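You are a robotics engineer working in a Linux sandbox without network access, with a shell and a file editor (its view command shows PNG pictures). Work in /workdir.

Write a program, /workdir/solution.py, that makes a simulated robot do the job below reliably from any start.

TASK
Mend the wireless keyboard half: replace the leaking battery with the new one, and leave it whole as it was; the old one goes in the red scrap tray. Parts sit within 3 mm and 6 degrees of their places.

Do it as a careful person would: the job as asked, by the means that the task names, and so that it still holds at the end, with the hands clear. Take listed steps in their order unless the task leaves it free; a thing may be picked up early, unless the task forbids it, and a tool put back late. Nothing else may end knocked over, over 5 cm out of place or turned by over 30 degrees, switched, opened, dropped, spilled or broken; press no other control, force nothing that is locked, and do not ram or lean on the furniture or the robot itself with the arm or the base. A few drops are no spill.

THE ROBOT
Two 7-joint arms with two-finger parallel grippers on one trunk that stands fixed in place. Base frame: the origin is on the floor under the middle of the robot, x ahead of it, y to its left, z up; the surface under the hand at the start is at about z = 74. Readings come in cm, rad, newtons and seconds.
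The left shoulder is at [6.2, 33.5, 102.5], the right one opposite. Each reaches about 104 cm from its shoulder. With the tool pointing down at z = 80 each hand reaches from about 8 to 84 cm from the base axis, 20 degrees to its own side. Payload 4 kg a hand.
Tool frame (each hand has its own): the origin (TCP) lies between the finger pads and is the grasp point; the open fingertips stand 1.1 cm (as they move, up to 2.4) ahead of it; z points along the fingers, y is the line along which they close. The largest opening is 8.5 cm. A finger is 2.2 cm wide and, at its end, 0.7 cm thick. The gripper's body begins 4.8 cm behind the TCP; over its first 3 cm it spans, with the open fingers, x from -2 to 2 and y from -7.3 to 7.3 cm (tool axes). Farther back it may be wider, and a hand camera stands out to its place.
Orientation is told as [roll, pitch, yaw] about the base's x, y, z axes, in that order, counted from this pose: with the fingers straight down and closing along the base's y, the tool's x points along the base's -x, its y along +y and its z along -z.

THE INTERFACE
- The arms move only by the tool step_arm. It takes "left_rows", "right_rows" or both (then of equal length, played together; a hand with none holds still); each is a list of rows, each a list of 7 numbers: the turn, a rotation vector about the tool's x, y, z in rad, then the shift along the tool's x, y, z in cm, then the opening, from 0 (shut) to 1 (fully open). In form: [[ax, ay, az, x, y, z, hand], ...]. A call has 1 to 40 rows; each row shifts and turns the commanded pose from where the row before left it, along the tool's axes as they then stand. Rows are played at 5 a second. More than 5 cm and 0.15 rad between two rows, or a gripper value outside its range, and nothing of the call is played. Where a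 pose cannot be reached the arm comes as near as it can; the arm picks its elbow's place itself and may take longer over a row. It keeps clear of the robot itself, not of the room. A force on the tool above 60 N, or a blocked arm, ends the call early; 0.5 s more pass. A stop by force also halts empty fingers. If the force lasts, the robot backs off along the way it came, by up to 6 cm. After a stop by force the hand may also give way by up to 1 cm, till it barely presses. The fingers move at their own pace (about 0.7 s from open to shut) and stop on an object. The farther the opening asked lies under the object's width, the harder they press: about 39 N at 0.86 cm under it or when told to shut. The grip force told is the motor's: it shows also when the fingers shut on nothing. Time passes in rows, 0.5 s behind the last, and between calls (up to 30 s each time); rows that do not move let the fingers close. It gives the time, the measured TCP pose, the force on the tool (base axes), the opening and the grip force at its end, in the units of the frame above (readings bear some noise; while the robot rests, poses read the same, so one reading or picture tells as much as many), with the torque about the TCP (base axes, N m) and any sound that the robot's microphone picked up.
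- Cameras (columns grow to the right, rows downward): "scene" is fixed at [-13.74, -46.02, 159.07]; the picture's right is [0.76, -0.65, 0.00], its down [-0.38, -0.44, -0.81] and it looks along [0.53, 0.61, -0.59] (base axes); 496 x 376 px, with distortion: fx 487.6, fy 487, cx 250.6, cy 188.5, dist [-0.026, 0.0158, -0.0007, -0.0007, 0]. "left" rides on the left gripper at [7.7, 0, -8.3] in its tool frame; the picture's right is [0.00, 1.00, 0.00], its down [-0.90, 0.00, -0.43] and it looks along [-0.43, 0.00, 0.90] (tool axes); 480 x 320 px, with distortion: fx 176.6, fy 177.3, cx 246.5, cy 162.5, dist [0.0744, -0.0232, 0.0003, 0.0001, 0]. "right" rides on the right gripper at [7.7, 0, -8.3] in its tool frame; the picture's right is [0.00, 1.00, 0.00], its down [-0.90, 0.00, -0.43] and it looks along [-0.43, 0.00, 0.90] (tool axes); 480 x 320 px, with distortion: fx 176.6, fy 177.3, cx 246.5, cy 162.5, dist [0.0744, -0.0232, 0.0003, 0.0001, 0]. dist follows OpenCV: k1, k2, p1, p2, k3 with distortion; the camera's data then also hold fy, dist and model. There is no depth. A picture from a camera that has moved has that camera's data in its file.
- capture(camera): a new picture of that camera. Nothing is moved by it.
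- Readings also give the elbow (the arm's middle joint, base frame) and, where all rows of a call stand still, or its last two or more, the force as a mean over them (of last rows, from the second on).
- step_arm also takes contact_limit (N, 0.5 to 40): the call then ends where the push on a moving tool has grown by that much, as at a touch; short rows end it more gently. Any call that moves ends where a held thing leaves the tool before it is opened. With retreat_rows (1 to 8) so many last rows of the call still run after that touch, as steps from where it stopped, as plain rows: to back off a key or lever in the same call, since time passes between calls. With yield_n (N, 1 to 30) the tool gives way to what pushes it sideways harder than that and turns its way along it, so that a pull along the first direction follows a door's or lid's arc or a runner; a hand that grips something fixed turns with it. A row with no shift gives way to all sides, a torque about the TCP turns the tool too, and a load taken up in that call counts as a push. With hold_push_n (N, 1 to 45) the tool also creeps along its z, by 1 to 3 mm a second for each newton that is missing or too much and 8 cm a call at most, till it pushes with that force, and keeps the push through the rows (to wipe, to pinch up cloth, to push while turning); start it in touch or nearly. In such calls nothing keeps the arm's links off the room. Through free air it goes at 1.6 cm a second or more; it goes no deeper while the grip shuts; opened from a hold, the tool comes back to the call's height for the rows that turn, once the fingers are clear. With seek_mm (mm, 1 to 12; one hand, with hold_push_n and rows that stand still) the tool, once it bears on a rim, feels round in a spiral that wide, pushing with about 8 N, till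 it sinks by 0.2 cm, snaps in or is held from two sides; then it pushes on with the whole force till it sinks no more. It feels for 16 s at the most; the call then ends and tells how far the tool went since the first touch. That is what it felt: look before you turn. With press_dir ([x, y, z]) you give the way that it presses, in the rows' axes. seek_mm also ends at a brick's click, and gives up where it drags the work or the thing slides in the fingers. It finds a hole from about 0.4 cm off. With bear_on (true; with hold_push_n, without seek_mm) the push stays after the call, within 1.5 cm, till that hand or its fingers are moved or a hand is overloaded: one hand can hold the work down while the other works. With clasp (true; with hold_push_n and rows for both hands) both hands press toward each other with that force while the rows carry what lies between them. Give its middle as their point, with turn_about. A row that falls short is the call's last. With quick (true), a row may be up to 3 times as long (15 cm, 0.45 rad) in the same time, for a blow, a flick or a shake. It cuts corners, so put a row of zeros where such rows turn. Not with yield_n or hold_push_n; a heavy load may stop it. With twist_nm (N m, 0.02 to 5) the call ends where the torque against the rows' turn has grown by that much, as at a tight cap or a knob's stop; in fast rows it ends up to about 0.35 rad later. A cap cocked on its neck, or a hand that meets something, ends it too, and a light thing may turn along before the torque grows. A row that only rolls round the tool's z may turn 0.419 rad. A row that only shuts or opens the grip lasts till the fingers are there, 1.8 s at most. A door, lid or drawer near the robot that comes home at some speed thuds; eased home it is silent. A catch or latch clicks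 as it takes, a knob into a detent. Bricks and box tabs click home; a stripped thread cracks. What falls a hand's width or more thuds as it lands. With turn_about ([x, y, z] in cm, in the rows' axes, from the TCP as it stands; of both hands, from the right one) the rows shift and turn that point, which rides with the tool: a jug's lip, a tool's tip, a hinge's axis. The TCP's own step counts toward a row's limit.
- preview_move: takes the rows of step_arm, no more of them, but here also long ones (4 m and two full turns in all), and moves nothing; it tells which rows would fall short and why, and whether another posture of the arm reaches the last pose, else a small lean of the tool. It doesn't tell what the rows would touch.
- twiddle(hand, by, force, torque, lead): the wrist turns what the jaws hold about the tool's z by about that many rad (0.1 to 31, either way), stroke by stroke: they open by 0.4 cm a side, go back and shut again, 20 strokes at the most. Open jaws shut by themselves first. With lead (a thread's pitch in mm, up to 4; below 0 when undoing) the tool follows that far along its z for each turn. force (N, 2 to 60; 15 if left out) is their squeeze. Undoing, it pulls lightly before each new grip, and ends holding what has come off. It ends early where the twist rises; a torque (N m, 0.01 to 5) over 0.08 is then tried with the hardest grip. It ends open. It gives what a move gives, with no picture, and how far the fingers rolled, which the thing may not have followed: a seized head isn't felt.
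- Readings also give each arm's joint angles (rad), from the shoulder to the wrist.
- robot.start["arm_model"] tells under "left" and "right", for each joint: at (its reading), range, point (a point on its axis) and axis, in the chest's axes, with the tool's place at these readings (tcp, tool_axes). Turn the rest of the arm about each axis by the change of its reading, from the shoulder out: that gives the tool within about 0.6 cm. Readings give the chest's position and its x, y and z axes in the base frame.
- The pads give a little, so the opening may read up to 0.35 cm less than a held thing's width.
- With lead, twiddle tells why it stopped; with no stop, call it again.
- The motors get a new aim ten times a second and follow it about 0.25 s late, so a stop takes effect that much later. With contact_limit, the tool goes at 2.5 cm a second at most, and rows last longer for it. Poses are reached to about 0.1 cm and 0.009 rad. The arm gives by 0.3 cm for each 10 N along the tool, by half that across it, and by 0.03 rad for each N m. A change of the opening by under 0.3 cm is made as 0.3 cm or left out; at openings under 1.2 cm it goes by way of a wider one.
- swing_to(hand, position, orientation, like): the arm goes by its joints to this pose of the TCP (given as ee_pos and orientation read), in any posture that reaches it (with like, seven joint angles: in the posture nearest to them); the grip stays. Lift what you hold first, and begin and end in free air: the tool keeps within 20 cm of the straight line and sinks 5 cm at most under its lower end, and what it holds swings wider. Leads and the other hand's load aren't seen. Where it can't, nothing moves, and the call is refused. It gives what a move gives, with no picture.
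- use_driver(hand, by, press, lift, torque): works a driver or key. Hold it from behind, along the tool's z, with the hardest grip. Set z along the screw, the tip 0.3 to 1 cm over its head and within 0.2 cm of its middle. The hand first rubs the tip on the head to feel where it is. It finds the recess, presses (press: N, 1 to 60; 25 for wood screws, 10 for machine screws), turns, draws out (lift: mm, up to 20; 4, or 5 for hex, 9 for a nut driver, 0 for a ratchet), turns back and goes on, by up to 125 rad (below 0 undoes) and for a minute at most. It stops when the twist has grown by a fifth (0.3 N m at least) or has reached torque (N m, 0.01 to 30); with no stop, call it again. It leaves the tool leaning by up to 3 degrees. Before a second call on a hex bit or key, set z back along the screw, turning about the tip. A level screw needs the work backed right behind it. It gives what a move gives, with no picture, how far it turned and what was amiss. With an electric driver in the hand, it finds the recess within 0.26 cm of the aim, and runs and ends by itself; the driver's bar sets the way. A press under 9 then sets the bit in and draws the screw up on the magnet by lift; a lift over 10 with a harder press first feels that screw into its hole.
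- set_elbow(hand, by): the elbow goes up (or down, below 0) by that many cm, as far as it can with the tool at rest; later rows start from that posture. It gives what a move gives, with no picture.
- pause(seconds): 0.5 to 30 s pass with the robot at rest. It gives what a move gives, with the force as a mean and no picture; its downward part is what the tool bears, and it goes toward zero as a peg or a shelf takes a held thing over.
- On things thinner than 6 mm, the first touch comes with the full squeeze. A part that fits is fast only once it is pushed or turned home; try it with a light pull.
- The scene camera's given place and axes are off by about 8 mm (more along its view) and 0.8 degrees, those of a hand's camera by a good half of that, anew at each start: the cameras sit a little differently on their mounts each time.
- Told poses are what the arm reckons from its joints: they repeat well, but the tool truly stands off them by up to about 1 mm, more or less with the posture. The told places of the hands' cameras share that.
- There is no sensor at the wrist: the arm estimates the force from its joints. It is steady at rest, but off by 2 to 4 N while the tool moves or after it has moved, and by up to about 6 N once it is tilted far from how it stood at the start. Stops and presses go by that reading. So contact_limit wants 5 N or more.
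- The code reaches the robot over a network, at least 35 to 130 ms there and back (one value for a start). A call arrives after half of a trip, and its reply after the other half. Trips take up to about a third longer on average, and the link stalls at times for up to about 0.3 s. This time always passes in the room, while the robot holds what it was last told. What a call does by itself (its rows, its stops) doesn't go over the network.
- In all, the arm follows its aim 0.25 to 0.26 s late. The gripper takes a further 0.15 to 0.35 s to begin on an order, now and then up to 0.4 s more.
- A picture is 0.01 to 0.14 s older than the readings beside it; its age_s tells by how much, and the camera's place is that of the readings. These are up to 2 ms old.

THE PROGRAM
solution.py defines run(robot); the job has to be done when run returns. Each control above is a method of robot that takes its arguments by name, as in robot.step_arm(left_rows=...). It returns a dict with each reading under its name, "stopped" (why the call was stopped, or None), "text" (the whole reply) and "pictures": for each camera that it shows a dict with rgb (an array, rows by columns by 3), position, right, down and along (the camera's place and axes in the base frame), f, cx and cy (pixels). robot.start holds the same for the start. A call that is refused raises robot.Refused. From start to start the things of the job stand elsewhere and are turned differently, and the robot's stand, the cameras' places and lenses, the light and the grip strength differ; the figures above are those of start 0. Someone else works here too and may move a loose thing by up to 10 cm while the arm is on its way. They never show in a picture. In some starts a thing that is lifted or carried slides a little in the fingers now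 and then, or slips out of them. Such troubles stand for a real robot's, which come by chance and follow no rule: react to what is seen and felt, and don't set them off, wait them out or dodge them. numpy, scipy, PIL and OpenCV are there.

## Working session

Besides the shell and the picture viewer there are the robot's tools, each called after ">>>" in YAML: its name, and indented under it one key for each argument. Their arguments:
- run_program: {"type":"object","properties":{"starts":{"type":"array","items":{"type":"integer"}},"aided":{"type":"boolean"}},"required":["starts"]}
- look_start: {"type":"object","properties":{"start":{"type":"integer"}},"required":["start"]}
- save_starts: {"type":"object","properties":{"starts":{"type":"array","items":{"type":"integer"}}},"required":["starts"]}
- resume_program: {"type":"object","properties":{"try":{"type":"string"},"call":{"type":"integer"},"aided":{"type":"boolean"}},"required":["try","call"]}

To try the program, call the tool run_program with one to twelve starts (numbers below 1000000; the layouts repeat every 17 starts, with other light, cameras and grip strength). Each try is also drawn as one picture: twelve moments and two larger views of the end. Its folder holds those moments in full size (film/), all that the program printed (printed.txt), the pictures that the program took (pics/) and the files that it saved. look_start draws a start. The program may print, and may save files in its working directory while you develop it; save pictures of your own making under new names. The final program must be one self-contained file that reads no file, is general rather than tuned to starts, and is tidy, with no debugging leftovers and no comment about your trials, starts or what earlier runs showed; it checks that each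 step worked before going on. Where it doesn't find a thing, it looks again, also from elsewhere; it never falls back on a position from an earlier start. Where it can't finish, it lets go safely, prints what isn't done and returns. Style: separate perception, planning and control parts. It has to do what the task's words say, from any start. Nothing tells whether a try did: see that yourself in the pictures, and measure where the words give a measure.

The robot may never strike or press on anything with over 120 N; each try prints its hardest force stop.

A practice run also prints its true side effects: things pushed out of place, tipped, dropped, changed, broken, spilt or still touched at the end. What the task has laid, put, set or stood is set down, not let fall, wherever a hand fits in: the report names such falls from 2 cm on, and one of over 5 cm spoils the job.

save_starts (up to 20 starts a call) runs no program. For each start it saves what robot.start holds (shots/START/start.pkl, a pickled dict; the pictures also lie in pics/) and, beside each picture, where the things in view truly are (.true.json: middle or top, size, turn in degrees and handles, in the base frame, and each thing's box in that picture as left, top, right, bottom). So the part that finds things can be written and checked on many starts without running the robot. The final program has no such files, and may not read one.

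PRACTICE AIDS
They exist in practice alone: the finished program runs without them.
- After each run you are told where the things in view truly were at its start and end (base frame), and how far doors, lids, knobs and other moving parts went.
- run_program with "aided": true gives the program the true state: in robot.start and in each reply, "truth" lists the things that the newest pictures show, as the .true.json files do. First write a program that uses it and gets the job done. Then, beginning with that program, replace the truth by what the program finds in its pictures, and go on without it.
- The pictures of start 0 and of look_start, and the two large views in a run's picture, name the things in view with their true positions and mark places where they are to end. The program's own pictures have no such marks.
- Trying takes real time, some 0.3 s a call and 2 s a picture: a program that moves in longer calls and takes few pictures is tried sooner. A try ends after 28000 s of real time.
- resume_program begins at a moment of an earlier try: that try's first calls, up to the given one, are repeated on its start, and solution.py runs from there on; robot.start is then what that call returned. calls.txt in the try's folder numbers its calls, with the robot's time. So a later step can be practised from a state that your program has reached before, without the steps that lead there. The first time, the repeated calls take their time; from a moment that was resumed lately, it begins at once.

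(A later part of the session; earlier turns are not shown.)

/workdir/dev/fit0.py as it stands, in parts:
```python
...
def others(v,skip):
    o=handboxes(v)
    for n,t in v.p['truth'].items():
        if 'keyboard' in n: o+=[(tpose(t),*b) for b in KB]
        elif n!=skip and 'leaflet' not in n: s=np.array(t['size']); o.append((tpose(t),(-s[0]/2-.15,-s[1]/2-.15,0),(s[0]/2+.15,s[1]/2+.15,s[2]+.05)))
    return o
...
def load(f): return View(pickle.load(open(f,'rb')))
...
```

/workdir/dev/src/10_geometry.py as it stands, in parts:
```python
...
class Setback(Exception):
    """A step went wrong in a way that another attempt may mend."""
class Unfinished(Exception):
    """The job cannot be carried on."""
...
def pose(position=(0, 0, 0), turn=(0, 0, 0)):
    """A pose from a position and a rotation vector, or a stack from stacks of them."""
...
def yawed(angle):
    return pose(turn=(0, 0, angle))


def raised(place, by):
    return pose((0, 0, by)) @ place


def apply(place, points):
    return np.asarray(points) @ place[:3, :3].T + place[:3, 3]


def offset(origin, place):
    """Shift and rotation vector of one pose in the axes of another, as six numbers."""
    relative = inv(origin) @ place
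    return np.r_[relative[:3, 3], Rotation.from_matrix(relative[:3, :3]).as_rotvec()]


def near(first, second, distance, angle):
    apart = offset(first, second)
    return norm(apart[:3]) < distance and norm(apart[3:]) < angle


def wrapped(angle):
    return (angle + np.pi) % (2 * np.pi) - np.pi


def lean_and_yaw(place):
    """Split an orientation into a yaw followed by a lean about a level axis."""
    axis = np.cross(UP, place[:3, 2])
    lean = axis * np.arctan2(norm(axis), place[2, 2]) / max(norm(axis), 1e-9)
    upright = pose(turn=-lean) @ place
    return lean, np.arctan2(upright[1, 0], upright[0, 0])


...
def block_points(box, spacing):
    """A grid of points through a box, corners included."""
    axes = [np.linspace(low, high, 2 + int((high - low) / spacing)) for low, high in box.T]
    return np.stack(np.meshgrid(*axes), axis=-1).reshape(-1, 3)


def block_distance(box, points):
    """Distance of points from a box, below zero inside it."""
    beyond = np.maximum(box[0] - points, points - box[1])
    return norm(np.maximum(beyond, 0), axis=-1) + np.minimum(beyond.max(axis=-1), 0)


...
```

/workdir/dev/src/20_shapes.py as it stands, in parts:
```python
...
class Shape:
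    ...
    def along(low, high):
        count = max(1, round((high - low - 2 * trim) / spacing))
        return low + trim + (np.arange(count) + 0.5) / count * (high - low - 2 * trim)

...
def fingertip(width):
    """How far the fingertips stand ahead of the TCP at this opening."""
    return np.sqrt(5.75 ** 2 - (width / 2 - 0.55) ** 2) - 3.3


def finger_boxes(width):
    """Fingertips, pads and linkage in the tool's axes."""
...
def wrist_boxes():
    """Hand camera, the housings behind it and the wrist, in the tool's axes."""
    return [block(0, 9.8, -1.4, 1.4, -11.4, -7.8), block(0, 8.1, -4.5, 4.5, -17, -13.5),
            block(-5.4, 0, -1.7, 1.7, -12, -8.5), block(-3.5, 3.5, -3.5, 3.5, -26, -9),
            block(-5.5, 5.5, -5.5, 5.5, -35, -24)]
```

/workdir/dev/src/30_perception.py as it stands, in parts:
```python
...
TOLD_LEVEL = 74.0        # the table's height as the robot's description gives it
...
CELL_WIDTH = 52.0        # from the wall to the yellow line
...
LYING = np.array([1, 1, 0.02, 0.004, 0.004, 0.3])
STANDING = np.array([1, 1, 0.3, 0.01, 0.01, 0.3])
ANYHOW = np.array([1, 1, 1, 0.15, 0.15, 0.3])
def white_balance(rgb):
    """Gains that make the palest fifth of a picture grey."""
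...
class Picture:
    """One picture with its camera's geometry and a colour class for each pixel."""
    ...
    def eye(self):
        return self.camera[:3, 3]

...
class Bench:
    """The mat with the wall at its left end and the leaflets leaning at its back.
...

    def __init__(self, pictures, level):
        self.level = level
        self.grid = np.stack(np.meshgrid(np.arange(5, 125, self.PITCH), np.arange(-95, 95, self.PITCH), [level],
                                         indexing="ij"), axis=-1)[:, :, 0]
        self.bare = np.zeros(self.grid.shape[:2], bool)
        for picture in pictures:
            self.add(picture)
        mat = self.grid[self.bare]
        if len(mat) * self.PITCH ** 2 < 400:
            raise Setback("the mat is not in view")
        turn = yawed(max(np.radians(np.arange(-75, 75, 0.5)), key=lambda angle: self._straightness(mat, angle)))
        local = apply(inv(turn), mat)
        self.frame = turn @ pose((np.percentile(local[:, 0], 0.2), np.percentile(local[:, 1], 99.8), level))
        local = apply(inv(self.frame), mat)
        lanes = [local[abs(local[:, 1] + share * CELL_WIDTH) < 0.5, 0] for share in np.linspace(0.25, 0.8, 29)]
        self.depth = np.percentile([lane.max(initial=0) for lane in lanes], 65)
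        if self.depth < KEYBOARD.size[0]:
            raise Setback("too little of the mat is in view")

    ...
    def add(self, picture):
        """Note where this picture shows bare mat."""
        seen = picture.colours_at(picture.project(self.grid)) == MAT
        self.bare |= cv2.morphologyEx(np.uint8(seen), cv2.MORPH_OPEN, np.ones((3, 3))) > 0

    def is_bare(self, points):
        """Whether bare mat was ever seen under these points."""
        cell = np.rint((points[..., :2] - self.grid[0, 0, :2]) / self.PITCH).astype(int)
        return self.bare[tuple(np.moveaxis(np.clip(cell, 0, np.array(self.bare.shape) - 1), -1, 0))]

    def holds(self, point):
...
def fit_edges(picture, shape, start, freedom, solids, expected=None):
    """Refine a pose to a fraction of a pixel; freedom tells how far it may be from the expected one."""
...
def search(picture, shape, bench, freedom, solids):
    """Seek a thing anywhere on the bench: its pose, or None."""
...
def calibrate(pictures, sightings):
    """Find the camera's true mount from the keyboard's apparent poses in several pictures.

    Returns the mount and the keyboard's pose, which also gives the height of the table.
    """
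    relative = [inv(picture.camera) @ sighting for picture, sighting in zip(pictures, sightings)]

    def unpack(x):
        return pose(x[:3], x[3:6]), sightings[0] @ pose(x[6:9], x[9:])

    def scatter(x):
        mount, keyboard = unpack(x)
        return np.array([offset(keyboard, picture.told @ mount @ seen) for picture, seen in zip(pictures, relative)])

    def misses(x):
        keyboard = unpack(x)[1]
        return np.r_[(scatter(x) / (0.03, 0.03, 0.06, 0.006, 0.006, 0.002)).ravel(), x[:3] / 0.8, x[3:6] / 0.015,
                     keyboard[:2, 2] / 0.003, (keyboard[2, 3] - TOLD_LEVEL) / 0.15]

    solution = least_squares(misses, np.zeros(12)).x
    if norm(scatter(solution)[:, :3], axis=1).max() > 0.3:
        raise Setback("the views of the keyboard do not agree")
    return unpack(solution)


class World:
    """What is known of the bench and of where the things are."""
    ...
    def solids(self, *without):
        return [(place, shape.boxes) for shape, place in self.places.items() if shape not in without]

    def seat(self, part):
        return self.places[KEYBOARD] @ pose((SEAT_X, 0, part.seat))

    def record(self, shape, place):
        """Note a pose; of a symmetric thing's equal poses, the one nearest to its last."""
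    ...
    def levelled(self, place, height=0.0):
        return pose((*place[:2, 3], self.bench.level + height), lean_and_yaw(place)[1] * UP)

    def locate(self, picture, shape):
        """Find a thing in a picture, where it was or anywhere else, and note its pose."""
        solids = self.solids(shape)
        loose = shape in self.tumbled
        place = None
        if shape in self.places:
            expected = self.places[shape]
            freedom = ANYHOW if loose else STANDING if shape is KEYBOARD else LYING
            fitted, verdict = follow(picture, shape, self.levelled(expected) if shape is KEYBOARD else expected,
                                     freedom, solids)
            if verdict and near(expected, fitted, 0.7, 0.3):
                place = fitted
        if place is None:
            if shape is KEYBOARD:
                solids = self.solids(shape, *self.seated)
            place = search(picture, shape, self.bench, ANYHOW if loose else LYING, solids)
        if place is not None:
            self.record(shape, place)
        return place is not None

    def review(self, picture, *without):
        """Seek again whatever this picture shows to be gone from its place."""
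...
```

```bash
cd /workdir/dev/src; cat > 40_planning.py <<'E'
# =============================================================================
# Planning
# =============================================================================

ELBOW_SWIVEL = 0.55      # the elbow leans this far to the right, away from the wall
WALL_MARGIN = 1.0
THING_MARGIN = 0.1
FINGER_GAP = 0.65        # between each pad and a part before the fingers shut
HOVER_HEIGHT = 6.0       # of the empty fingertips over the table
LEANS = np.radians([0, 12, -12, 24, -24, 35, -35, 45, -45])


class Chain:
    """The kinematics of one arm."""

    def __init__(self, start, hand):
        model = start["arm_model"][hand]
        chest = pose(start["chest position"])
        chest[:3, :3] = np.transpose(start["chest axes"])
        tool = pose(model["tcp"])
        tool[:3, :3] = np.transpose(model["tool_axes"])
        self.tool = chest @ tool
        self.at, self.limits = np.array(model["at"]), np.array(model["range"])
        self.points, self.axes = apply(chest, model["point"]), model["axis"] @ chest[:3, :3].T
        self.shoulder = self.points[1]
        self.wrist = apply(inv(self.tool), self.points[5])
        self.length = norm(self.points[3] - self.points[1]) + norm(self.points[5] - self.points[3])

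    def forward(self, joints):
        """The tool's pose, and a point on and the axis of each joint."""
        turns = pose(turn=self.axes * (joints - self.at)[:, None])
        turns[:, :3, 3] = self.points - np.einsum("nij,nj->ni", turns[:, :3, :3], self.points)
        links = np.array(list(itertools.accumulate(turns, np.matmul)))
        return (links[-1] @ self.tool, np.einsum("nij,nj->ni", links[:, :3, :3], self.points) + links[:, :3, 3],
                np.einsum("nij,nj->ni", links[:, :3, :3], self.axes))

    def posture(self, tool, seed):
        """Joint angles for a tool pose with the elbow leaning away from the wall, or None."""
        stretch = apply(tool, self.wrist) - self.shoulder
        if norm(stretch) > self.length:
            return None
        right = np.cross(stretch, UP)
        normal = Rotation.from_rotvec(ELBOW_SWIVEL * stretch / norm(stretch)).apply(right / norm(right))
        joints = np.array(seed, float)
        for _ in range(60):
            reached, points, axes = self.forward(joints)
            miss = np.r_[(tool - reached)[:3, 3] / 30, reached[:3, :3] @ offset(reached, tool)[3:],
                         (points[1] - points[3]) @ normal / 30]
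            if joints[1] < -0.05:
                joints[:3] = joints[0] + np.pi, -joints[1], joints[2] + np.pi
                continue
            if norm(miss) < 2e-3:
                return wrapped(joints)
            slope = np.c_[np.cross(axes, reached[:3, 3] - points) / 30, axes,
                          np.cross(axes, points[3] - points) @ normal / 30 * (np.arange(7) < 3)].T
            change = np.linalg.solve(slope.T @ slope + 1e-4 * np.eye(7), slope.T @ miss)
            joints += change * min(1, 0.4 / abs(change).max())
            joints[3] = max(joints[3], 0.2)
        return None

    def leeway(self, joints):
        """The least angle by which any joint stays inside its range."""
        return min((joints - self.limits[:, 0]).min(), (self.limits[:, 1] - joints).min())


class Grasp(NamedTuple):
    hold: np.ndarray         # the tool's pose in the part's axes
    span: float
    lean: float
    across: bool             # fingers at the long sides, the only way that fits the keyboard

    @property
    def opening(self):
        return min(self.span + 2 * FINGER_GAP, FULL_OPENING) if self.span else 0.0


def grasp_at(span, height, quarter, lean):
    """Fingertips that come down to a height over a part's foot, leaning about the line they close along."""
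    tips = pose((-min(abs(lean) * 2, 0.7) * np.sign(lean), 0, height + PAD_HALF_WIDTH * abs(np.sin(lean))), (0, lean, 0))
    hold = yawed(quarter * np.pi / 2) @ tips @ pose(fingertip(span) * UP) @ FINGERS_DOWN
    return Grasp(hold, span, abs(lean), quarter % 2 == 1)


def grasps(part):
    return [grasp_at(part.size[1 - quarter % 2], part.grip, quarter, lean) for lean in LEANS for quarter in range(4)]


def between(start, goal, turn, step):
    """Tool poses up to the goal, at most a step apart; turn is the whole change of yaw."""
    (lean, yaw), (last_lean, _) = lean_and_yaw(start @ FINGERS_DOWN), lean_and_yaw(goal @ FINGERS_DOWN)
    shift = (goal - start)[:3, 3]
    count = int(max(norm(shift) / step, (abs(turn) + norm(last_lean - lean)) / 0.14)) + 1
    return [pose(start[:3, 3] + share * shift, lean + share * (last_lean - lean)) @ yawed(yaw + share * turn) @ FINGERS_DOWN
            for share in np.arange(1, count + 1) / count]


def yaw_change(start, goal):
    return wrapped(lean_and_yaw(goal @ FINGERS_DOWN)[1] - lean_and_yaw(start @ FINGERS_DOWN)[1])


def hand_room(bench, tool, width):
    """Distance of the hand and the wrist from the wall and the leaflets."""
    corners = np.vstack([block_points(box, np.inf) for box in finger_boxes(width) + wrist_boxes()])
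    return bench.room(apply(tool, corners)).min()


def resting_pose(bench, chain, tool):
    """Where the idle hand waits: swung outward about its shoulder as far as there is room."""
    outward = np.sign(chain.shoulder[1])
    for angle in (0.9, 0.7, 0.5, 0.3):
        swung = pose(chain.shoulder, outward * angle * UP) @ pose(-chain.shoulder) @ tool
        if hand_room(bench, swung, FULL_OPENING) > 6:
            return swung
    return tool


class Planner:
    """Chooses views, grasps, places and routes for the working arm."""

    def __init__(self, world, arm):
        self.world, self.arm, self.chain = world, arm, arm.chain

    def finger_room(self, tool, widths, part):
        """Distance of the fingers from the table and from all things but this part."""
        points = apply(tool, np.vstack([block_points(box, 0.6) for width in widths for box in finger_boxes(width)]))
        points = points[points[:, 2] < self.world.bench.level + 7]
        gaps = [block_distance(box, apply(inv(place), points)).min(initial=9)
                for place, boxes in self.world.solids(part) for box in boxes]
        return min(gaps + [(points[:, 2] - self.world.bench.level).min(initial=9)])

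    def reaches(self, tool, leeway=0.3):
        joints = self.chain.posture(tool, self.arm.joints)
        return joints is not None and self.chain.leeway(joints) > leeway

    def allows(self, part, place, grasp, slack=0.0):
        """Whether the hand can hold a part so at this place, open there and rise from there."""
        tool = place @ grasp.hold
        return (hand_room(self.world.bench, tool, grasp.opening) > WALL_MARGIN - slack
                and self.finger_room(tool, (grasp.span + 0.3, grasp.opening), part) > THING_MARGIN - slack
                and all(self.reaches(each, 0.3 - slack / 3) for each in (tool, self.hover(tool))))

    def hover(self, tool):
        """The pose straight over this one at which the empty hand passes over everything."""
        tips = apply(tool, [(side * PAD_HALF_WIDTH, 0, fingertip(0)) for side in (-1, 1)])
        return raised(tool, self.world.bench.level + HOVER_HEIGHT - tips[:, 2].min())

    def carrying_height(self, part):
        """Height of a carried part's foot: just over the tallest of the other things."""
        tops = [place[2, 3] + shape.size[2] for shape, place in self.world.places.items() if shape is not part]
        return max(tops) + 0.9

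    def turn_to(self, goal):
        """The change of yaw to a pose, the way round that the last joint's range permits."""
        turn = yaw_change(self.arm.aim, goal)
        joints = self.chain.posture(goal, self.arm.joints)
        if joints is None:
            raise Setback("a pose is out of reach")
        roll = (joints[6] - self.arm.joints[6]) * np.sign(self.chain.forward(joints)[2][6, 2])
        return roll + wrapped(turn - roll)

    def route(self, goal, step):
        """Poses from the hand to a goal; it steps away from wall and leaflets where it needs room to turn."""
        bench, start, turn = self.world.bench, self.arm.aim, self.turn_to(goal)
        direct = between(start, goal, turn, step)
        room = [hand_room(bench, tool, self.arm.width) for tool in [start] + direct]
        if min(room) > min(room[0], room[-1], 2 * WALL_MARGIN) - 0.2:
            return direct

        def in_the_open(tool):
            spot = np.minimum(apply(inv(bench.frame), tool[:3, 3]), (bench.depth - 6, -13, np.inf))
            return pose(apply(bench.frame, spot) - tool[:3, 3]) @ tool

        first, second = in_the_open(start), in_the_open(goal)
        return between(start, first, 0, step) + between(first, second, turn, step) + between(second, goal, 0, step)

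    def view(self, point, height, turn, least_lean=0.0):
        """A pose from which the hand camera sees a point; turn is from the middle of the wrist's range."""
        ahead = point - self.chain.shoulder
        for lean in least_lean + np.array([0, 0.2, -0.2, 0.4, -0.4, -0.6, 0.6, -0.8]):
            tool = (pose(point, np.arctan2(ahead[1], ahead[0]) * UP) @ pose(turn=(0, -lean, 0))
                    @ yawed(np.pi + turn) @ pose((2.5, 0, height)) @ FINGERS_DOWN)
            if hand_room(self.world.bench, tool, FULL_OPENING) > 3 and self.reaches(tool):
                return tool
        return None

    def calibration_views(self):
        middle = self.world.places[KEYBOARD][:3, 3]
        views = (self.view(middle, 12.5, turn, lean) for turn, lean in ((-1.6, 0), (-0.5, 0.4), (0.5, 0), (1.6, 0.2)))
        return [view for view in views if view is not None]

    def search_views(self, shape):
        """Poses from which to look for a thing, those near its last place first."""
        bench = self.world.bench
        last = self.world.places[shape][:3, 3] if shape in self.world.places else bench.over(0.5, 0)
        spots = sorted((bench.over(along, 0) for along in (0.3, 0.55, 0.8, 1.05)), key=lambda spot: norm(spot - last))
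        views = (self.view(spot, height, turn) for height, turns in ((19, (-1.5, 0.3)), (12, (1.6, -0.8)))
                 for spot in spots for turn in turns)
        return (view for view in views if view is not None)

    def berths(self, part, host):
        """The poses at which a part is rightly in the keyboard or in the tray."""
        if host is KEYBOARD:
            return [self.world.seat(part)]
        if host is TRAY:
            return [self.world.places[TRAY] @ pose(TRAY_FLOOR * UP, quarter * np.pi / 2 * UP) for quarter in range(4)]
        return []

    def berth(self, part, host, grasp, slack=0.0):
        """The berth that this grasp can serve with the least turn, or None."""
        usable = [place for place in self.berths(part, host) if grasp.across and self.allows(part, place, grasp, slack)]
        return min(usable, key=lambda place: abs(self.turn_to(place @ grasp.hold)), default=None)

    def final_grasps(self, part, host):
        """The most upright grasps with which a part can be put into its host."""
        for _, alike in itertools.groupby(grasps(part), key=lambda grasp: grasp.lean):
            usable = [grasp for grasp in alike if self.berth(part, host, grasp) is not None]
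            if usable:
                return usable
        raise Unfinished(f"the hand cannot get the {part.name} to the {host.name}")

    def grasp(self, part, host):
        """How to take a part up, and whether it can go into its host so or needs another grip first."""
        place, bench = self.world.places[part], self.world.bench

        def cost(grasp):
            pads = apply(place @ grasp.hold, [(x, side * (grasp.opening / 2 + y), fingertip(grasp.span))
                                              for side in (-1, 1) for x in (-1, 0, 1) for y in (0, 0.7, 1.4)])
            unseen = np.mean(~bench.is_bare(pads)) * (place[2, 3] < bench.level + 0.2)
            return grasp.lean + 0.1 * (not grasp.across) + unseen + 0.03 * abs(self.turn_to(place @ grasp.hold))

        choices = [(self.final_grasps(part, host), True, 0.0)] if host else []
        for candidates, final, slack in choices + [(grasps(part), False, 0.0), (grasps(part), False, 0.4)]:
            usable = [grasp for grasp in candidates if (grasp.across or part not in self.world.seated)
                      and self.allows(part, place, grasp, slack)]
            if usable:
                return min(usable, key=cost), final
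        raise Setback(f"there is no room to grip the {part.name}")

    def press(self, part):
        """How to set the shut fingers on a part that lies on its seat."""
        for lean in LEANS:
            usable = [grasp for grasp in (grasp_at(0.0, part.size[2], quarter, lean) for quarter in (1, 3))
                      if self.allows(part, self.world.seat(part), grasp)]
            if usable:
                return min(usable, key=lambda grasp: abs(self.turn_to(self.world.seat(part) @ grasp.hold)))
        raise Setback(f"there is no room to press on the {part.name}")

    def free_radius(self, part, spots):
        """How far bare mat reaches round each spot if this part is left out."""
        bench = self.world.bench
        free = bench.bare.copy()
        for shape, place in self.world.places.items():
            reach = np.array(shape.size[:2]) / 2 + (1.0 if shape in PARTS else 0.0)
            under = (abs(apply(inv(self.world.levelled(place)), bench.grid)[..., :2]) < reach).all(axis=-1)
            free &= ~under | (shape is part)
        radius = cv2.distanceTransform(np.uint8(free), cv2.DIST_L2, 5) * bench.PITCH
        return radius[bench.cells(spots)]

    def parking(self, part, grasp, host):
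        """A free place on the mat from which the part can later go on to its host."""
        bench, now = self.world.bench, self.world.places[part]
        local = np.array([(x, y, 0) for x in np.arange(5, bench.depth - 3.5) for y in np.arange(-CELL_WIDTH, -7)])
        spots = apply(bench.frame, local)
        spare = self.free_radius(part, spots) - self.parking_radius(part)
        cost = (norm(spots - now[:3, 3], axis=1) + norm(spots - self.berths(part, host)[0][:3, 3], axis=1)
                + 8 * np.maximum(1.5 - spare, 0) + 4 * np.maximum(8 - local[:, 0], 0))
        next_grasps = self.final_grasps(part, host)
        turns = sorted(np.radians(np.arange(-150, 181, 30)), key=abs)
        options = sorted(((cost[index] + 4 * abs(turn), index, turn) for index in np.flatnonzero(spare > 0)
                          for turn in turns))
        for _, index, turn in options[:600]:
            place = pose(spots[index], (lean_and_yaw(now)[1] + turn) * UP)
            if self.allows(part, place, grasp) and any(self.allows(part, place, later, -0.15) for later in next_grasps):
                return place
        raise Setback(f"there is no free place for the {part.name}")

    @staticmethod
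    def parking_radius(part):
        return max(norm(part.size[:2]) / 2, part.size[0] / 2 + FINGER_GAP + 1.4)


E
cat > 50_control.py <<'E'
# =============================================================================
# Control
# =============================================================================

TOUCH_FORCE = 6.0
CLICK_FORCE = 32.0       # the hardest push used to click a part home
COMPLIANCE = 0.03        # the arm gives by this many cm for each newton


class Dropped(Setback):
    """The held part left the fingers."""


class Arm:
    """Moves one arm, works its gripper and takes its pictures."""

    def __init__(self, robot, hand):
        self.robot, self.hand = robot, hand
        self.chain = Chain(robot.start, hand)
        self.gains = white_balance(robot.start["pictures"][hand]["rgb"])
        self.mount = np.eye(4)
        self.opening = FULL_OPENING
        self.clicked = False
        self._note(robot.start)

    def _note(self, reply, aim=None):
        """Take in a reply. Rows count from the commanded pose, so that is averaged over the landings."""
        self.tool = pose(reply[f"{self.hand}_ee_pos"],
                         Rotation.from_euler("xyz", reply[f"{self.hand}_orientation"]).as_rotvec()) @ FINGERS_DOWN
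        self.joints = np.array(reply[f"{self.hand}_joint angles"])
        self.width = reply[f"{self.hand}_width"]
        self.push = reply[f"{self.hand}_ft_force"][2]
        sounds = " ".join(line for line in reply["text"].splitlines() if "heard" in line)
        if "snap" in sounds or "pop" in sounds:
            self.clicked = sounds.rfind("snap") > sounds.rfind("pop")
        if aim is None or reply["stopped"] or not near(aim, self.tool, 0.18, 0.02):
            self.aim, self.landings = self.tool, 1
        else:
            self.landings = min(self.landings + 1, 5)
            error = offset(aim, self.tool) / self.landings
            self.aim = aim @ pose(error[:3], error[3:])
        if "left the tool" in (reply["stopped"] or ""):
            raise Dropped("a part slipped out of the fingers")
        return reply["stopped"]

    def _play(self, poses, **options):
        steps = [offset(before, after) for before, after in zip([self.aim] + poses, poses)]
        rows = [np.r_[step[3:], step[:3], self.opening / FULL_OPENING].tolist() for step in steps]
        return self._note(self.robot.step_arm(**{f"{self.hand}_rows": rows}, **options), poses[-1])

    def follow(self, poses):
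        """Go along a route in short legs, and between them put the elbow back where it has drifted."""
        for leg in np.array_split(poses, (len(poses) + 5) // 6):
            stopped = self._play(list(leg))
            if stopped:
                raise Setback(stopped)
            wanted = self.chain.posture(self.tool, self.joints)
            if wanted is not None:
                drift = self.chain.forward(wanted)[1][3] - self.chain.forward(self.joints)[1][3]
                if norm(drift) > 3 and abs(drift[2]) > 1:
                    self._note(self.robot.set_elbow(hand=self.hand, by=float(drift[2])), self.aim)

    def move(self, goal, step=1.0, guarded=True):
        """Go straight to a pose nearby. Returns whether the hand met something on the way."""
        step = max(step, norm((goal - self.aim)[:3, 3]) / 39)
        options = {"contact_limit": TOUCH_FORCE} if guarded else {}
        return bool(self._play(between(self.aim, goal, yaw_change(self.aim, goal), step), **options))

    def rise(self, by, step=1.0):
        self.move(raised(self.aim, by), step, guarded=False)

    def swing(self, goal):
        """Go to a pose in free air by the joints, into the posture that all later moves keep."""
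        orientation = Rotation.from_matrix((goal @ FINGERS_DOWN)[:3, :3]).as_euler("xyz")
        stopped = self._note(self.robot.swing_to(hand=self.hand, position=goal[:3, 3].tolist(),
                                                 orientation=orientation.tolist(),
                                                 like=self.chain.posture(goal, self.joints).tolist()))
        if stopped:
            raise Setback(stopped)

    def set_opening(self, width):
        if width != self.opening:
            self.opening = width
            self._play([self.aim] * 3)

    def feel_in(self):
        """Feel round under a light push till the held part sinks into its seat."""
        rows = {f"{self.hand}_rows": [[0.0] * 7] * 3}
        self._note(self.robot.step_arm(**rows, hold_push_n=10, seek_mm=2, press_dir=(-self.tool[2, :3]).tolist()))

    def push_home(self, unloaded):
        """Push down a little harder each time till the part clicks; unloaded is the force read in free air."""
        for _ in range(9):
            if self.clicked or self.push - unloaded > CLICK_FORCE:
                break
            self.move(raised(self.aim, -5 * COMPLIANCE), guarded=False)

    def ease_off(self, unloaded):
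        """Take nearly all the push off what the hand bears on."""
        excess = self.push - unloaded - 3
        if excess > 1:
            self.rise(excess * COMPLIANCE)

    def look(self):
        data = self.robot.capture(camera=self.hand)["pictures"][self.hand]
        fingers = [box + np.float32([[-0.1], [0.1]]) for box in finger_boxes(self.width + 0.2)]
        return Picture(data, self.gains, self.mount, (self.tool, fingers))


E
cat > 60_job.py <<'E'
# =============================================================================
# The job
# =============================================================================

ATTEMPTS = 10
IN_HAND = np.array([1, 1, 0.5, 0.03, 0.03, 0.05])   # how far a held part may be from where it was gripped

# What is to be done, the part, and where it goes (None: aside, on the mat).
STEPS = (("take the guard off", GUARD, None),
         ("take the controller board off", BOARD, None),
         ("put the leaking battery in the scrap tray", OLD_BATTERY, TRAY),
         ("put the new battery in", NEW_BATTERY, KEYBOARD),
         ("click the controller board back on", BOARD, KEYBOARD),
         ("click the guard back on", GUARD, KEYBOARD))


class Job:
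    """Carries the steps out, checks each and takes it up again after a setback."""

    def __init__(self, robot):
        self.world = World(self.first_look(robot))
        middle = self.world.bench.over(0.55, 0)
        self.arm, self.idle = sorted((Arm(robot, "left"), Arm(robot, "right")),
                                     key=lambda arm: norm(arm.chain.shoulder - middle))
        self.planner = Planner(self.world, self.arm)
        self.held = self.grasp = None
        self.final = False       # whether the present grasp can take the part all the way

    # ---- Looking ------------------------------------------------------------

    @staticmethod
    def first_look(robot):
        """A rough bench from the pictures of the start or, failing that, from new ones."""
        def bench(shots):
            return Bench([Picture(shot, white_balance(shot["rgb"])) for shot in shots], TOLD_LEVEL)

        try:
            return bench(robot.start["pictures"].values())
        except Setback:
            return bench(robot.capture(camera=name)["pictures"][name] for name in ("scene", "left", "right"))

    def get_ready(self):
        """Clear the idle arm away, calibrate the hand camera on the keyboard and survey the bench."""
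        arm, world, bench = self.arm, self.world, self.world.bench
        self.idle.move(resting_pose(bench, self.idle.chain, self.idle.tool), step=4, guarded=False)
        self.take_posture()
        for attempt in range(3):
            self.find(KEYBOARD)
            pictures, sightings = [], []
            overview = self.picture
            for view in self.planner.calibration_views():
                self.travel(view)
                if self.sees(KEYBOARD, freedom=ANYHOW):
                    pictures.append(self.picture)
                    sightings.append(world.places[KEYBOARD])
            try:
                arm.mount, keyboard = calibrate(pictures, sightings)
                break
            except Setback:
                continue
        else:
            raise Unfinished("the hand camera could not be calibrated")
        pictures.append(overview)
        for picture in pictures:
            picture.mount = arm.mount
        world.bench = Bench(pictures, keyboard[2, 3])
        world.record(KEYBOARD, world.levelled(keyboard))
        for shape in (TRAY, NEW_BATTERY):
            if not any(world.locate(picture, shape) for picture in reversed(pictures)):
                self.find(shape)

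    def take_posture(self):
        """Bring the hand out from the wall and swing the arm into its working posture."""
        arm, bench = self.arm, self.world.bench
        view = next(self.planner.search_views(KEYBOARD), None)
        if view is None:
            raise Unfinished("the bench is out of reach")
        for angle in np.arange(0, 0.8, 0.1):
            clear = pose(arm.chain.shoulder, -angle * UP) @ pose(-arm.chain.shoulder) @ arm.tool
            if hand_room(bench, clear, FULL_OPENING) > 16:
                break
        arm.move(clear, step=4, guarded=False)
        arm.swing(view)

    def sees(self, shape, freedom=None):
        """Take a picture, find a thing in it and check on the others."""
        self.picture = self.arm.look()
        if self.held:
            self.measure_hold()
        found = shape is None or self.world.locate(self.picture, shape, freedom)
        if freedom is None:
            self.world.review(self.picture, shape, self.held)
        return found

    def find(self, shape):
        """Look for a thing from here, then from other places."""
        if self.sees(shape):
            return
        for view in self.planner.search_views(shape):
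            self.travel(view)
            if self.sees(shape):
                return
            if shape in PARTS:
                self.world.tumbled.add(shape)
        raise Unfinished(f"the {shape.name} is nowhere to be seen")

    def measure_hold(self):
        """See how the held part sits in the fingers now."""
        part, tool = self.held, self.arm.tool
        if self.arm.width < self.grasp.span - 0.7:
            raise Dropped(f"the {part.name} is not in the fingers")
        place = tool @ inv(self.grasp.hold)
        fitted, verdict = follow(self.picture, part, place, IN_HAND, [])
        if verdict:
            place = fitted
            self.grasp = self.grasp._replace(hold=inv(place) @ tool)
        self.world.places[part] = place

    # ---- Handling -----------------------------------------------------------

    def travel(self, goal):
        """Rise clear of the things on the bench, then go to a pose that is clear of them too."""
        arm = self.arm
        if self.held:
            short = self.planner.carrying_height(self.held) - (arm.tool @ inv(self.grasp.hold))[2, 3]
        else:
            short = (self.planner.hover(arm.tool) - arm.tool)[2, 3]
        if short > 0.25:
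            arm.rise(short)
        arm.follow(self.planner.route(goal, step=3))

    def pick(self, part, host):
        """Grip a part and lift it clear."""
        arm, world, planner = self.arm, self.world, self.planner
        landmark = KEYBOARD if part in world.seated else part
        for approach in range(5):
            grasp, final = planner.grasp(part, host)
            hover = planner.hover(world.places[part] @ grasp.hold)
            if approach and near(arm.tool, hover, 0.8, 0.1):
                break
            self.travel(hover)
            arm.set_opening(grasp.opening)
            self.find(landmark)
        else:
            raise Setback(f"the {part.name} does not stay where it is seen")

        seen = world.places[part]
        if arm.move(seen @ pose((part.size[2] - part.grip + 0.5) * UP) @ grasp.hold):
            raise Setback(f"the hand met something over the {part.name}")
        if not self.sees(landmark) or not near(seen, world.places[part], 0.5, 0.15):
            raise Setback(f"the {part.name} has moved")
        goal = world.places[part] @ grasp.hold
        if arm.move(goal, step=0.3) and not near(arm.tool, goal, 0.25, 0.1):
            raise Setback(f"the fingers met something beside the {part.name}")
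        arm.set_opening(0.0)
        if abs(arm.width - grasp.span) > 0.45:
            arm.set_opening(grasp.opening)
            raise Setback(f"the fingers did not shut on the {part.name}")

        self.held, self.final = part, final
        self.grasp = grasp._replace(hold=inv(world.places[part]) @ arm.tool)
        world.tumbled.discard(part)
        if part in world.seated:
            world.seated.remove(part)
        arm.rise(max(planner.carrying_height(part) - world.places[part][2, 3], 1.0), step=0.5)
        self.sees(None)

    def carry(self, host):
        """Bring the held part over its berth or, where this grasp cannot serve that, over free mat.

        Returns the place and the thing that it lies in.
        """
        part, world, planner = self.held, self.world, self.planner
        for _ in range(5):
            place = planner.berth(part, host, self.grasp, slack=0.4) if self.final else None
            under = None if place is None else host
            if under is None:
                place = planner.parking(part, self.grasp, host or KEYBOARD)
            over = raised(place, planner.carrying_height(part) - place[2, 3]) @ self.grasp.hold
            self.travel(over)
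            self.find(under)
            if under is None and planner.free_radius(part, place[:3, 3]) > planner.parking_radius(part) - 0.6:
                return place, None
            for berth in planner.berths(part, under):
                if near(berth, place, 0.6, 0.1) and near(self.arm.tool, over, 0.6, 0.1):
                    return berth, under
        raise Setback(f"the place for the {part.name} does not stay where it is seen")

    def put(self, host):
        """Set the held part down by touch and let go of it."""
        part, arm, world = self.held, self.arm, self.world
        place, under = self.carry(host)
        arm.clicked = False
        if arm.move(raised(place, 0.8) @ self.grasp.hold, step=0.4):
            self.sees(None)
            raise Setback(f"the {part.name} met something on its way down")
        unloaded = arm.push
        if under is KEYBOARD:
            place = self.insert(unloaded)
        else:
            arm.move(raised(place, -0.5) @ self.grasp.hold, step=0.12)
        arm.ease_off(unloaded)
        self.let_go(place)
        if under is KEYBOARD:
            world.tumbled.add(part)

    def insert(self, unloaded):
        """Lower the held part from just over its seat into it, feeling for the way if it catches."""
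        part, arm, world = self.held, self.arm, self.world

        def misfit():
            if not self.sees(KEYBOARD):
                raise Setback("the keyboard is not under the hand")
            apart = offset(world.seat(part), world.places[part])
            if norm(apart[:2]) > 0.5:
                raise Setback(f"the {part.name} is not over its seat")
            return apart

        misfit()
        arm.move(raised(world.seat(part), 0.6) @ self.grasp.hold)
        arm.move(raised(world.seat(part), -0.5) @ self.grasp.hold, step=0.1)
        if not arm.clicked and misfit()[2] > 0.17 + 0.08 * part.clicks:
            arm.feel_in()
            if not arm.clicked and misfit()[2] > 0.2 + 0.08 * part.clicks:
                raise Setback(f"the {part.name} did not go into its seat")
        if part.clicks:
            arm.push_home(unloaded)
        return world.seat(part)

    def let_go(self, place):
        part, self.held = self.held, None
        self.world.places[part] = place
        self.arm.set_opening(self.grasp.opening)
        self.arm.rise(part.size[2] - part.grip + 0.8)

    def press(self, part):
        """Click a part that lies on its seat home with the shut fingers."""
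        arm = self.arm
        hold = self.planner.press(part).hold
        self.travel(self.planner.hover(self.world.seat(part) @ hold))
        self.find(KEYBOARD)
        goal = self.world.seat(part) @ hold
        self.travel(self.planner.hover(goal))
        arm.set_opening(0.0)
        unloaded = arm.push
        if arm.move(raised(goal, -0.5), step=0.15) and near(arm.tool, goal, 0.35, 0.1):
            arm.push_home(unloaded)
        arm.rise(2.5)
        arm.set_opening(part.size[0] + 2 * FINGER_GAP)

    def arrived(self, part, host):
        """Look whether a part that has left the hand is where it belongs, and fast if it has to click."""
        world = self.world
        self.find(part)
        if host and not world.locate(self.picture, host):
            self.find(host)
        if not world.lies_in(part, host):
            return False
        if host is KEYBOARD:
            if part.clicks and not self.arm.clicked:
                self.press(part)
                return self.arm.clicked and self.arrived(part, host)
            world.seated.append(part)
            world.places[part] = world.seat(part)
        return True

    def bring(self, part, host):
        """Get a part into its host, or aside, whatever happens to it on the way."""
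        trouble, handled = None, False
        for _ in range(ATTEMPTS):
            try:
                if not self.held:
                    if handled and self.arrived(part, host):
                        return
                    self.pick(part, host)
                self.put(host)
                trouble = f"the {part.name} did not end in its place"
            except Dropped as drop:
                trouble = drop
                self.note_drop()
            except Setback as setback:
                trouble = setback
            handled = handled or self.grasp is not None and self.last is part
        raise Unfinished(trouble)

    def note_drop(self):
        part, self.held = self.held, None
        if part:
            self.world.tumbled.add(part)
            self.world.places[part] = self.world.levelled(self.arm.tool @ inv(self.grasp.hold))
        self.arm.clicked = False
        self.arm.rise(4)
        self.arm.set_opening(self.grasp.opening)

    def withdraw(self):
        """Set down whatever is still held and take the hand away."""
        arm = self.arm
        try:
            if self.held:
                self.final = False
                self.put(None)
        except (Setback, Unfinished):
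            if self.held:
                arm.move(raised(arm.tool, self.world.bench.level - arm.tool[2, 3]), step=0.2)
                self.let_go(arm.tool @ inv(self.grasp.hold))
        arm.rise(max(self.world.bench.level + 16 - arm.tool[2, 3], 0), step=2)


def run(robot):
    job, remaining = None, list(STEPS)
    try:
        job = Job(robot)
        job.get_ready()
        while remaining:
            job.bring(*remaining[0][1:])
            remaining.pop(0)
        print("The battery is replaced and the keyboard is whole.")
    except (Setback, Unfinished, robot.Refused) as reason:
        print(f"Stopped: {reason}. Not done: {'; '.join(step[0] for step in remaining)}.")
    if job:
        job.withdraw()
E
cd /workdir; python3 - <<'E'
f='dev/src/30_perception.py'; s=open(f).read()
s=s.replace('''    def is_bare(self, points):
        """Whether bare mat was ever seen under these points."""
        cell = np.rint((points[..., :2] - self.grid[0, 0, :2]) / self.PITCH).astype(int)
        return self.bare[tuple(np.moveaxis(np.clip(cell, 0, np.array(self.bare.shape) - 1), -1, 0))]
''','''    def cells(self, points):
        """Indices into the grid of the cells under these points."""
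        cell = np.rint((points[..., :2] - self.grid[0, 0, :2]) / self.PITCH).astype(int)
        return tuple(np.moveaxis(np.clip(cell, 0, np.array(self.bare.shape) - 1), -1, 0))
''')
s=s.replace('''    def locate(self, picture, shape):''','''    def lies_in(self, part, host):
        """Whether a part lies on its seat in the keyboard, in the tray, or (with no host) on the mat."""
        place = self.places[part]
        if host is KEYBOARD:
            apart = offset(self.seat(part), place)
            return norm(apart[:2]) < 0.25 and abs(apart[2]) < 0.3 and norm(apart[3:5]) < 0.12 and abs(apart[5]) < 0.08
        if host is TRAY:
            corners = apply(inv(self.places[TRAY]) @ place, block_points(part.boxes[0], np.inf))
            return abs(corners[:, :2]).max() < TRAY_HALF_WIDTH + 0.3 and corners[:, 2].max() < TRAY.size[2]
        return place[2, 3] < self.bench.level + 0.3

    def locate(self, picture, shape, freedom=None):''')
s=s.replace('''            freedom = ANYHOW if loose else STANDING if shape is KEYBOARD else LYING
''','''            if freedom is None:
                freedom = ANYHOW if loose else STANDING if shape is KEYBOARD else LYING
''')
s=s.replace('''            place = search(picture, shape, self.bench, ANYHOW if loose else LYING, solids)
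''','''            place = search(picture, shape, self.bench, ANYHOW if loose else LYING, solids)
            if place is not None and freedom is not None:
                place = fit_edges(picture, shape, place, freedom, solids)
''')
s=s.replace('''    relative = [inv(picture.camera)''','''    if len(pictures) < 3:
        raise Setback("the keyboard was seen too seldom")
    relative = [inv(picture.camera)''')
open(f,'w').write(s)
f='dev/src/40_planning.py'; s=open(f).read()
s=s.replace("bench.is_bare(pads)","bench.bare[bench.cells(pads)]"); open(f,'w').write(s)
f='dev/src/60_job.py'; s=open(f).read()
s=s.replace("        trouble, handled = None, False\n","        trouble, self.grasp = None, None\n").replace("if handled and self.arrived","if self.grasp and self.arrived").replace("            handled = handled or self.grasp is not None and self.last is part\n","")
open(f,'w').write(s)
E
cat > dev/t2.py <<'E'
import pickle,json,time,glob,sys
exec(''.join(open(f).read() for f in sorted(glob.glob('/workdir/dev/src/*.py'))))
np.set_printoptions(precision=2,suppress=True,linewidth=200)
class Mock:
    def __init__(s,d): s.start=d; s.r=dict(d); s.ch={h:Chain(d,h) for h in('left','right')}
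    def set(s,h,q):
        T=s.ch[h].forward(q)[0]; s.r[h+'_joint angles']=q; s.r[h+'_ee_pos']=T[:3,3]; s.r[h+'_orientation']=Rotation.from_matrix((T@FINGERS_DOWN)[:3,:3]).as_euler('xyz'); return s.r
    def step_arm(s,**k):
        h='left' if 'left_rows' in k else 'right'; q=np.array(s.r[h+'_joint angles']); T=s.ch[h].forward(q)[0]
        for r in k[h+'_rows']:
            T=T@pose(r[3:6],r[:3])
            for i in range(4):
                t,P,A=s.ch[h].forward(q); q=q+np.linalg.pinv(np.r_[np.cross(A,t[:3,3]-P).T/100,A.T])@np.r_[(T-t)[:3,3]/100,t[:3,:3]@offset(t,T)[3:]]
        print(' ',h[0],T[:3,3].round(),round(s.ch[h].leeway(q),2),round(J.world.bench.room(P[3])),end='')
        return s.set(h,q)
    def swing_to(s,hand,like,**k):
        q=np.array(s.r[hand+'_joint angles']); F=[s.ch[hand].forward(q+(like-q)*u) for u in np.linspace(0,1,30)]; b=J.world.bench
        p=np.array([f[0][:3,3] for f in F])
        print(' swing',np.array(like),'room',round(min(hand_room(b,f[0],8.5) for f in F),1),'elbow',round(min(b.room(f[1][3]) for f in F)),'z',p[:,2].min().round(),'dev',norm(p-np.linspace(p[0],p[-1],30),axis=1).max().round())
        return s.set(hand,np.array(like))
for s in range(17):
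    d=pickle.load(open(f'shots/{s}/start.pkl','rb')); J=Job(Mock(d)); print(s,end='')
    J.idle.move(resting_pose(J.world.bench,J.idle.chain,J.idle.tool),step=4,guarded=False); J.take_posture()
E
python3 dev/t2.py
```

```text
0  r [ 52. -47.  99.] 0.52 72  l [ 47.  24. 101.] 0.31 24 swing [ 0.86  0.61  0.99  1.67 -0.55  1.16  2.08] room 15.1 elbow 24 z 93.0 dev 1.0
1  r [ 52. -37. 106.] 0.57 74  l [ 45.  25. 104.] 0.2 21 swing [ 0.86  0.59  1.02  1.71 -0.55  1.15  2.09] room 15.5 elbow 21 z 93.0 dev 2.0
2  r [ 49. -39. 105.] 0.58 81  l [ 37.  24. 108.] 0.37 41 swing [ 0.69  0.69  0.86  1.47 -0.53  1.23  1.98] room -4.3 elbow 13 z 93.0 dev 19.0
3  r [ 51. -38. 102.] 0.58 73  l [ 44.  28. 109.] 0.34 23 swing [ 0.79  0.57  1.05  1.75 -0.55  1.14  2.11] room 16.9 elbow 23 z 93.0 dev 2.0
4  r [ 53. -36. 108.] 0.55 64  l [ 21.  25. 100.] 0.32 42 swing [ 1.22  0.48  1.29  2.   -0.53  1.06  2.18] room 0.9 elbow 15 z 93.0 dev 9.0
5  l [ 54.  28. 100.] 0.57 34  r [ 49. -39. 101.] 0.52 74 swing [ 0.12  1.   -0.61  0.76  0.55  1.29 -1.76] room 19.5 elbow 53 z 91.0 dev 5.0
6  r [ 52. -37. 109.] 0.53 79  l [ 49.  20. 101.] 0.45 28 swing [ 0.76  0.67  0.9   1.53 -0.54  1.21  2.02] room 17.7 elbow 28 z 93.0 dev 0.0
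7  r [ 52. -37. 108.] 0.56 67  l [ 37.  27. 101.] 0.62 43 swing [ 1.14  0.47  1.32  2.03 -0.53  1.05  2.18] room 2.2 elbow 19 z 93.0 dev 13.0
8  r [ 48. -40. 104.] 0.57 82  l [ 36.  24. 105.] 0.5 39 swing [ 0.71  0.66  0.88  1.52 -0.54  1.21  2.  ] room -2.4 elbow 14 z 93.0 dev 17.0
9  r [ 56. -34. 101.] 0.66 65  l [ 33.  28. 103.] 0.34 20 swing [ 0.98  0.51  1.2   1.92 -0.54  1.08  2.17] room 15.1 elbow 20 z 93.0 dev 3.0
10  r [ 51. -38.  99.] 0.57 77  l [ 46.  29. 109.] 0.42 28 swing [ 0.64  0.66  0.91  1.55 -0.54  1.21  2.03] room 16.4 elbow 28 z 93.0 dev 1.0
11  r [ 48. -40. 103.] 0.57 76  l [38. 24. 99.] 0.59 43 swing [ 0.87  0.59  1.01  1.71 -0.54  1.14  2.06] room -0.6 elbow 15 z 93.0 dev 19.0
12  r [ 55. -35. 103.] 0.62 80  l [ 46.  33. 106.] 0.49 35 swing [ 0.41  0.73  0.82  1.36 -0.54  1.27  1.97] room 17.7 elbow 35 z 93.0 dev 2.0
13  r [ 54. -35. 100.] 0.63 70  l [ 42.  33. 109.] 0.34 27 swing [ 0.66  0.58  1.05  1.75 -0.55  1.14  2.11] room 17.5 elbow 27 z 93.0 dev 2.0
14  r [ 54. -36. 101.] 0.64 71  l [ 30.  23. 108.] 0.43 38 swing [ 0.89  0.59  1.01  1.71 -0.54  1.15  2.07] room -0.6 elbow 15 z 93.0 dev 11.0
15  r [ 53. -37.  98.] 0.6 72  l [ 46.  21. 106.] 0.53 30 swing [ 0.86  0.61  0.98  1.66 -0.54  1.17  2.07] room 17.3 elbow 30 z 93.0 dev 1.0
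16  r [ 49. -40. 106.] 0.58 77  l [ 46.  22. 102.] 0.36 25 swing [ 0.86  0.59  1.01  1.71 -0.54  1.15  2.09] room 17.2 elbow 25 z 93.0 dev 1.0
```

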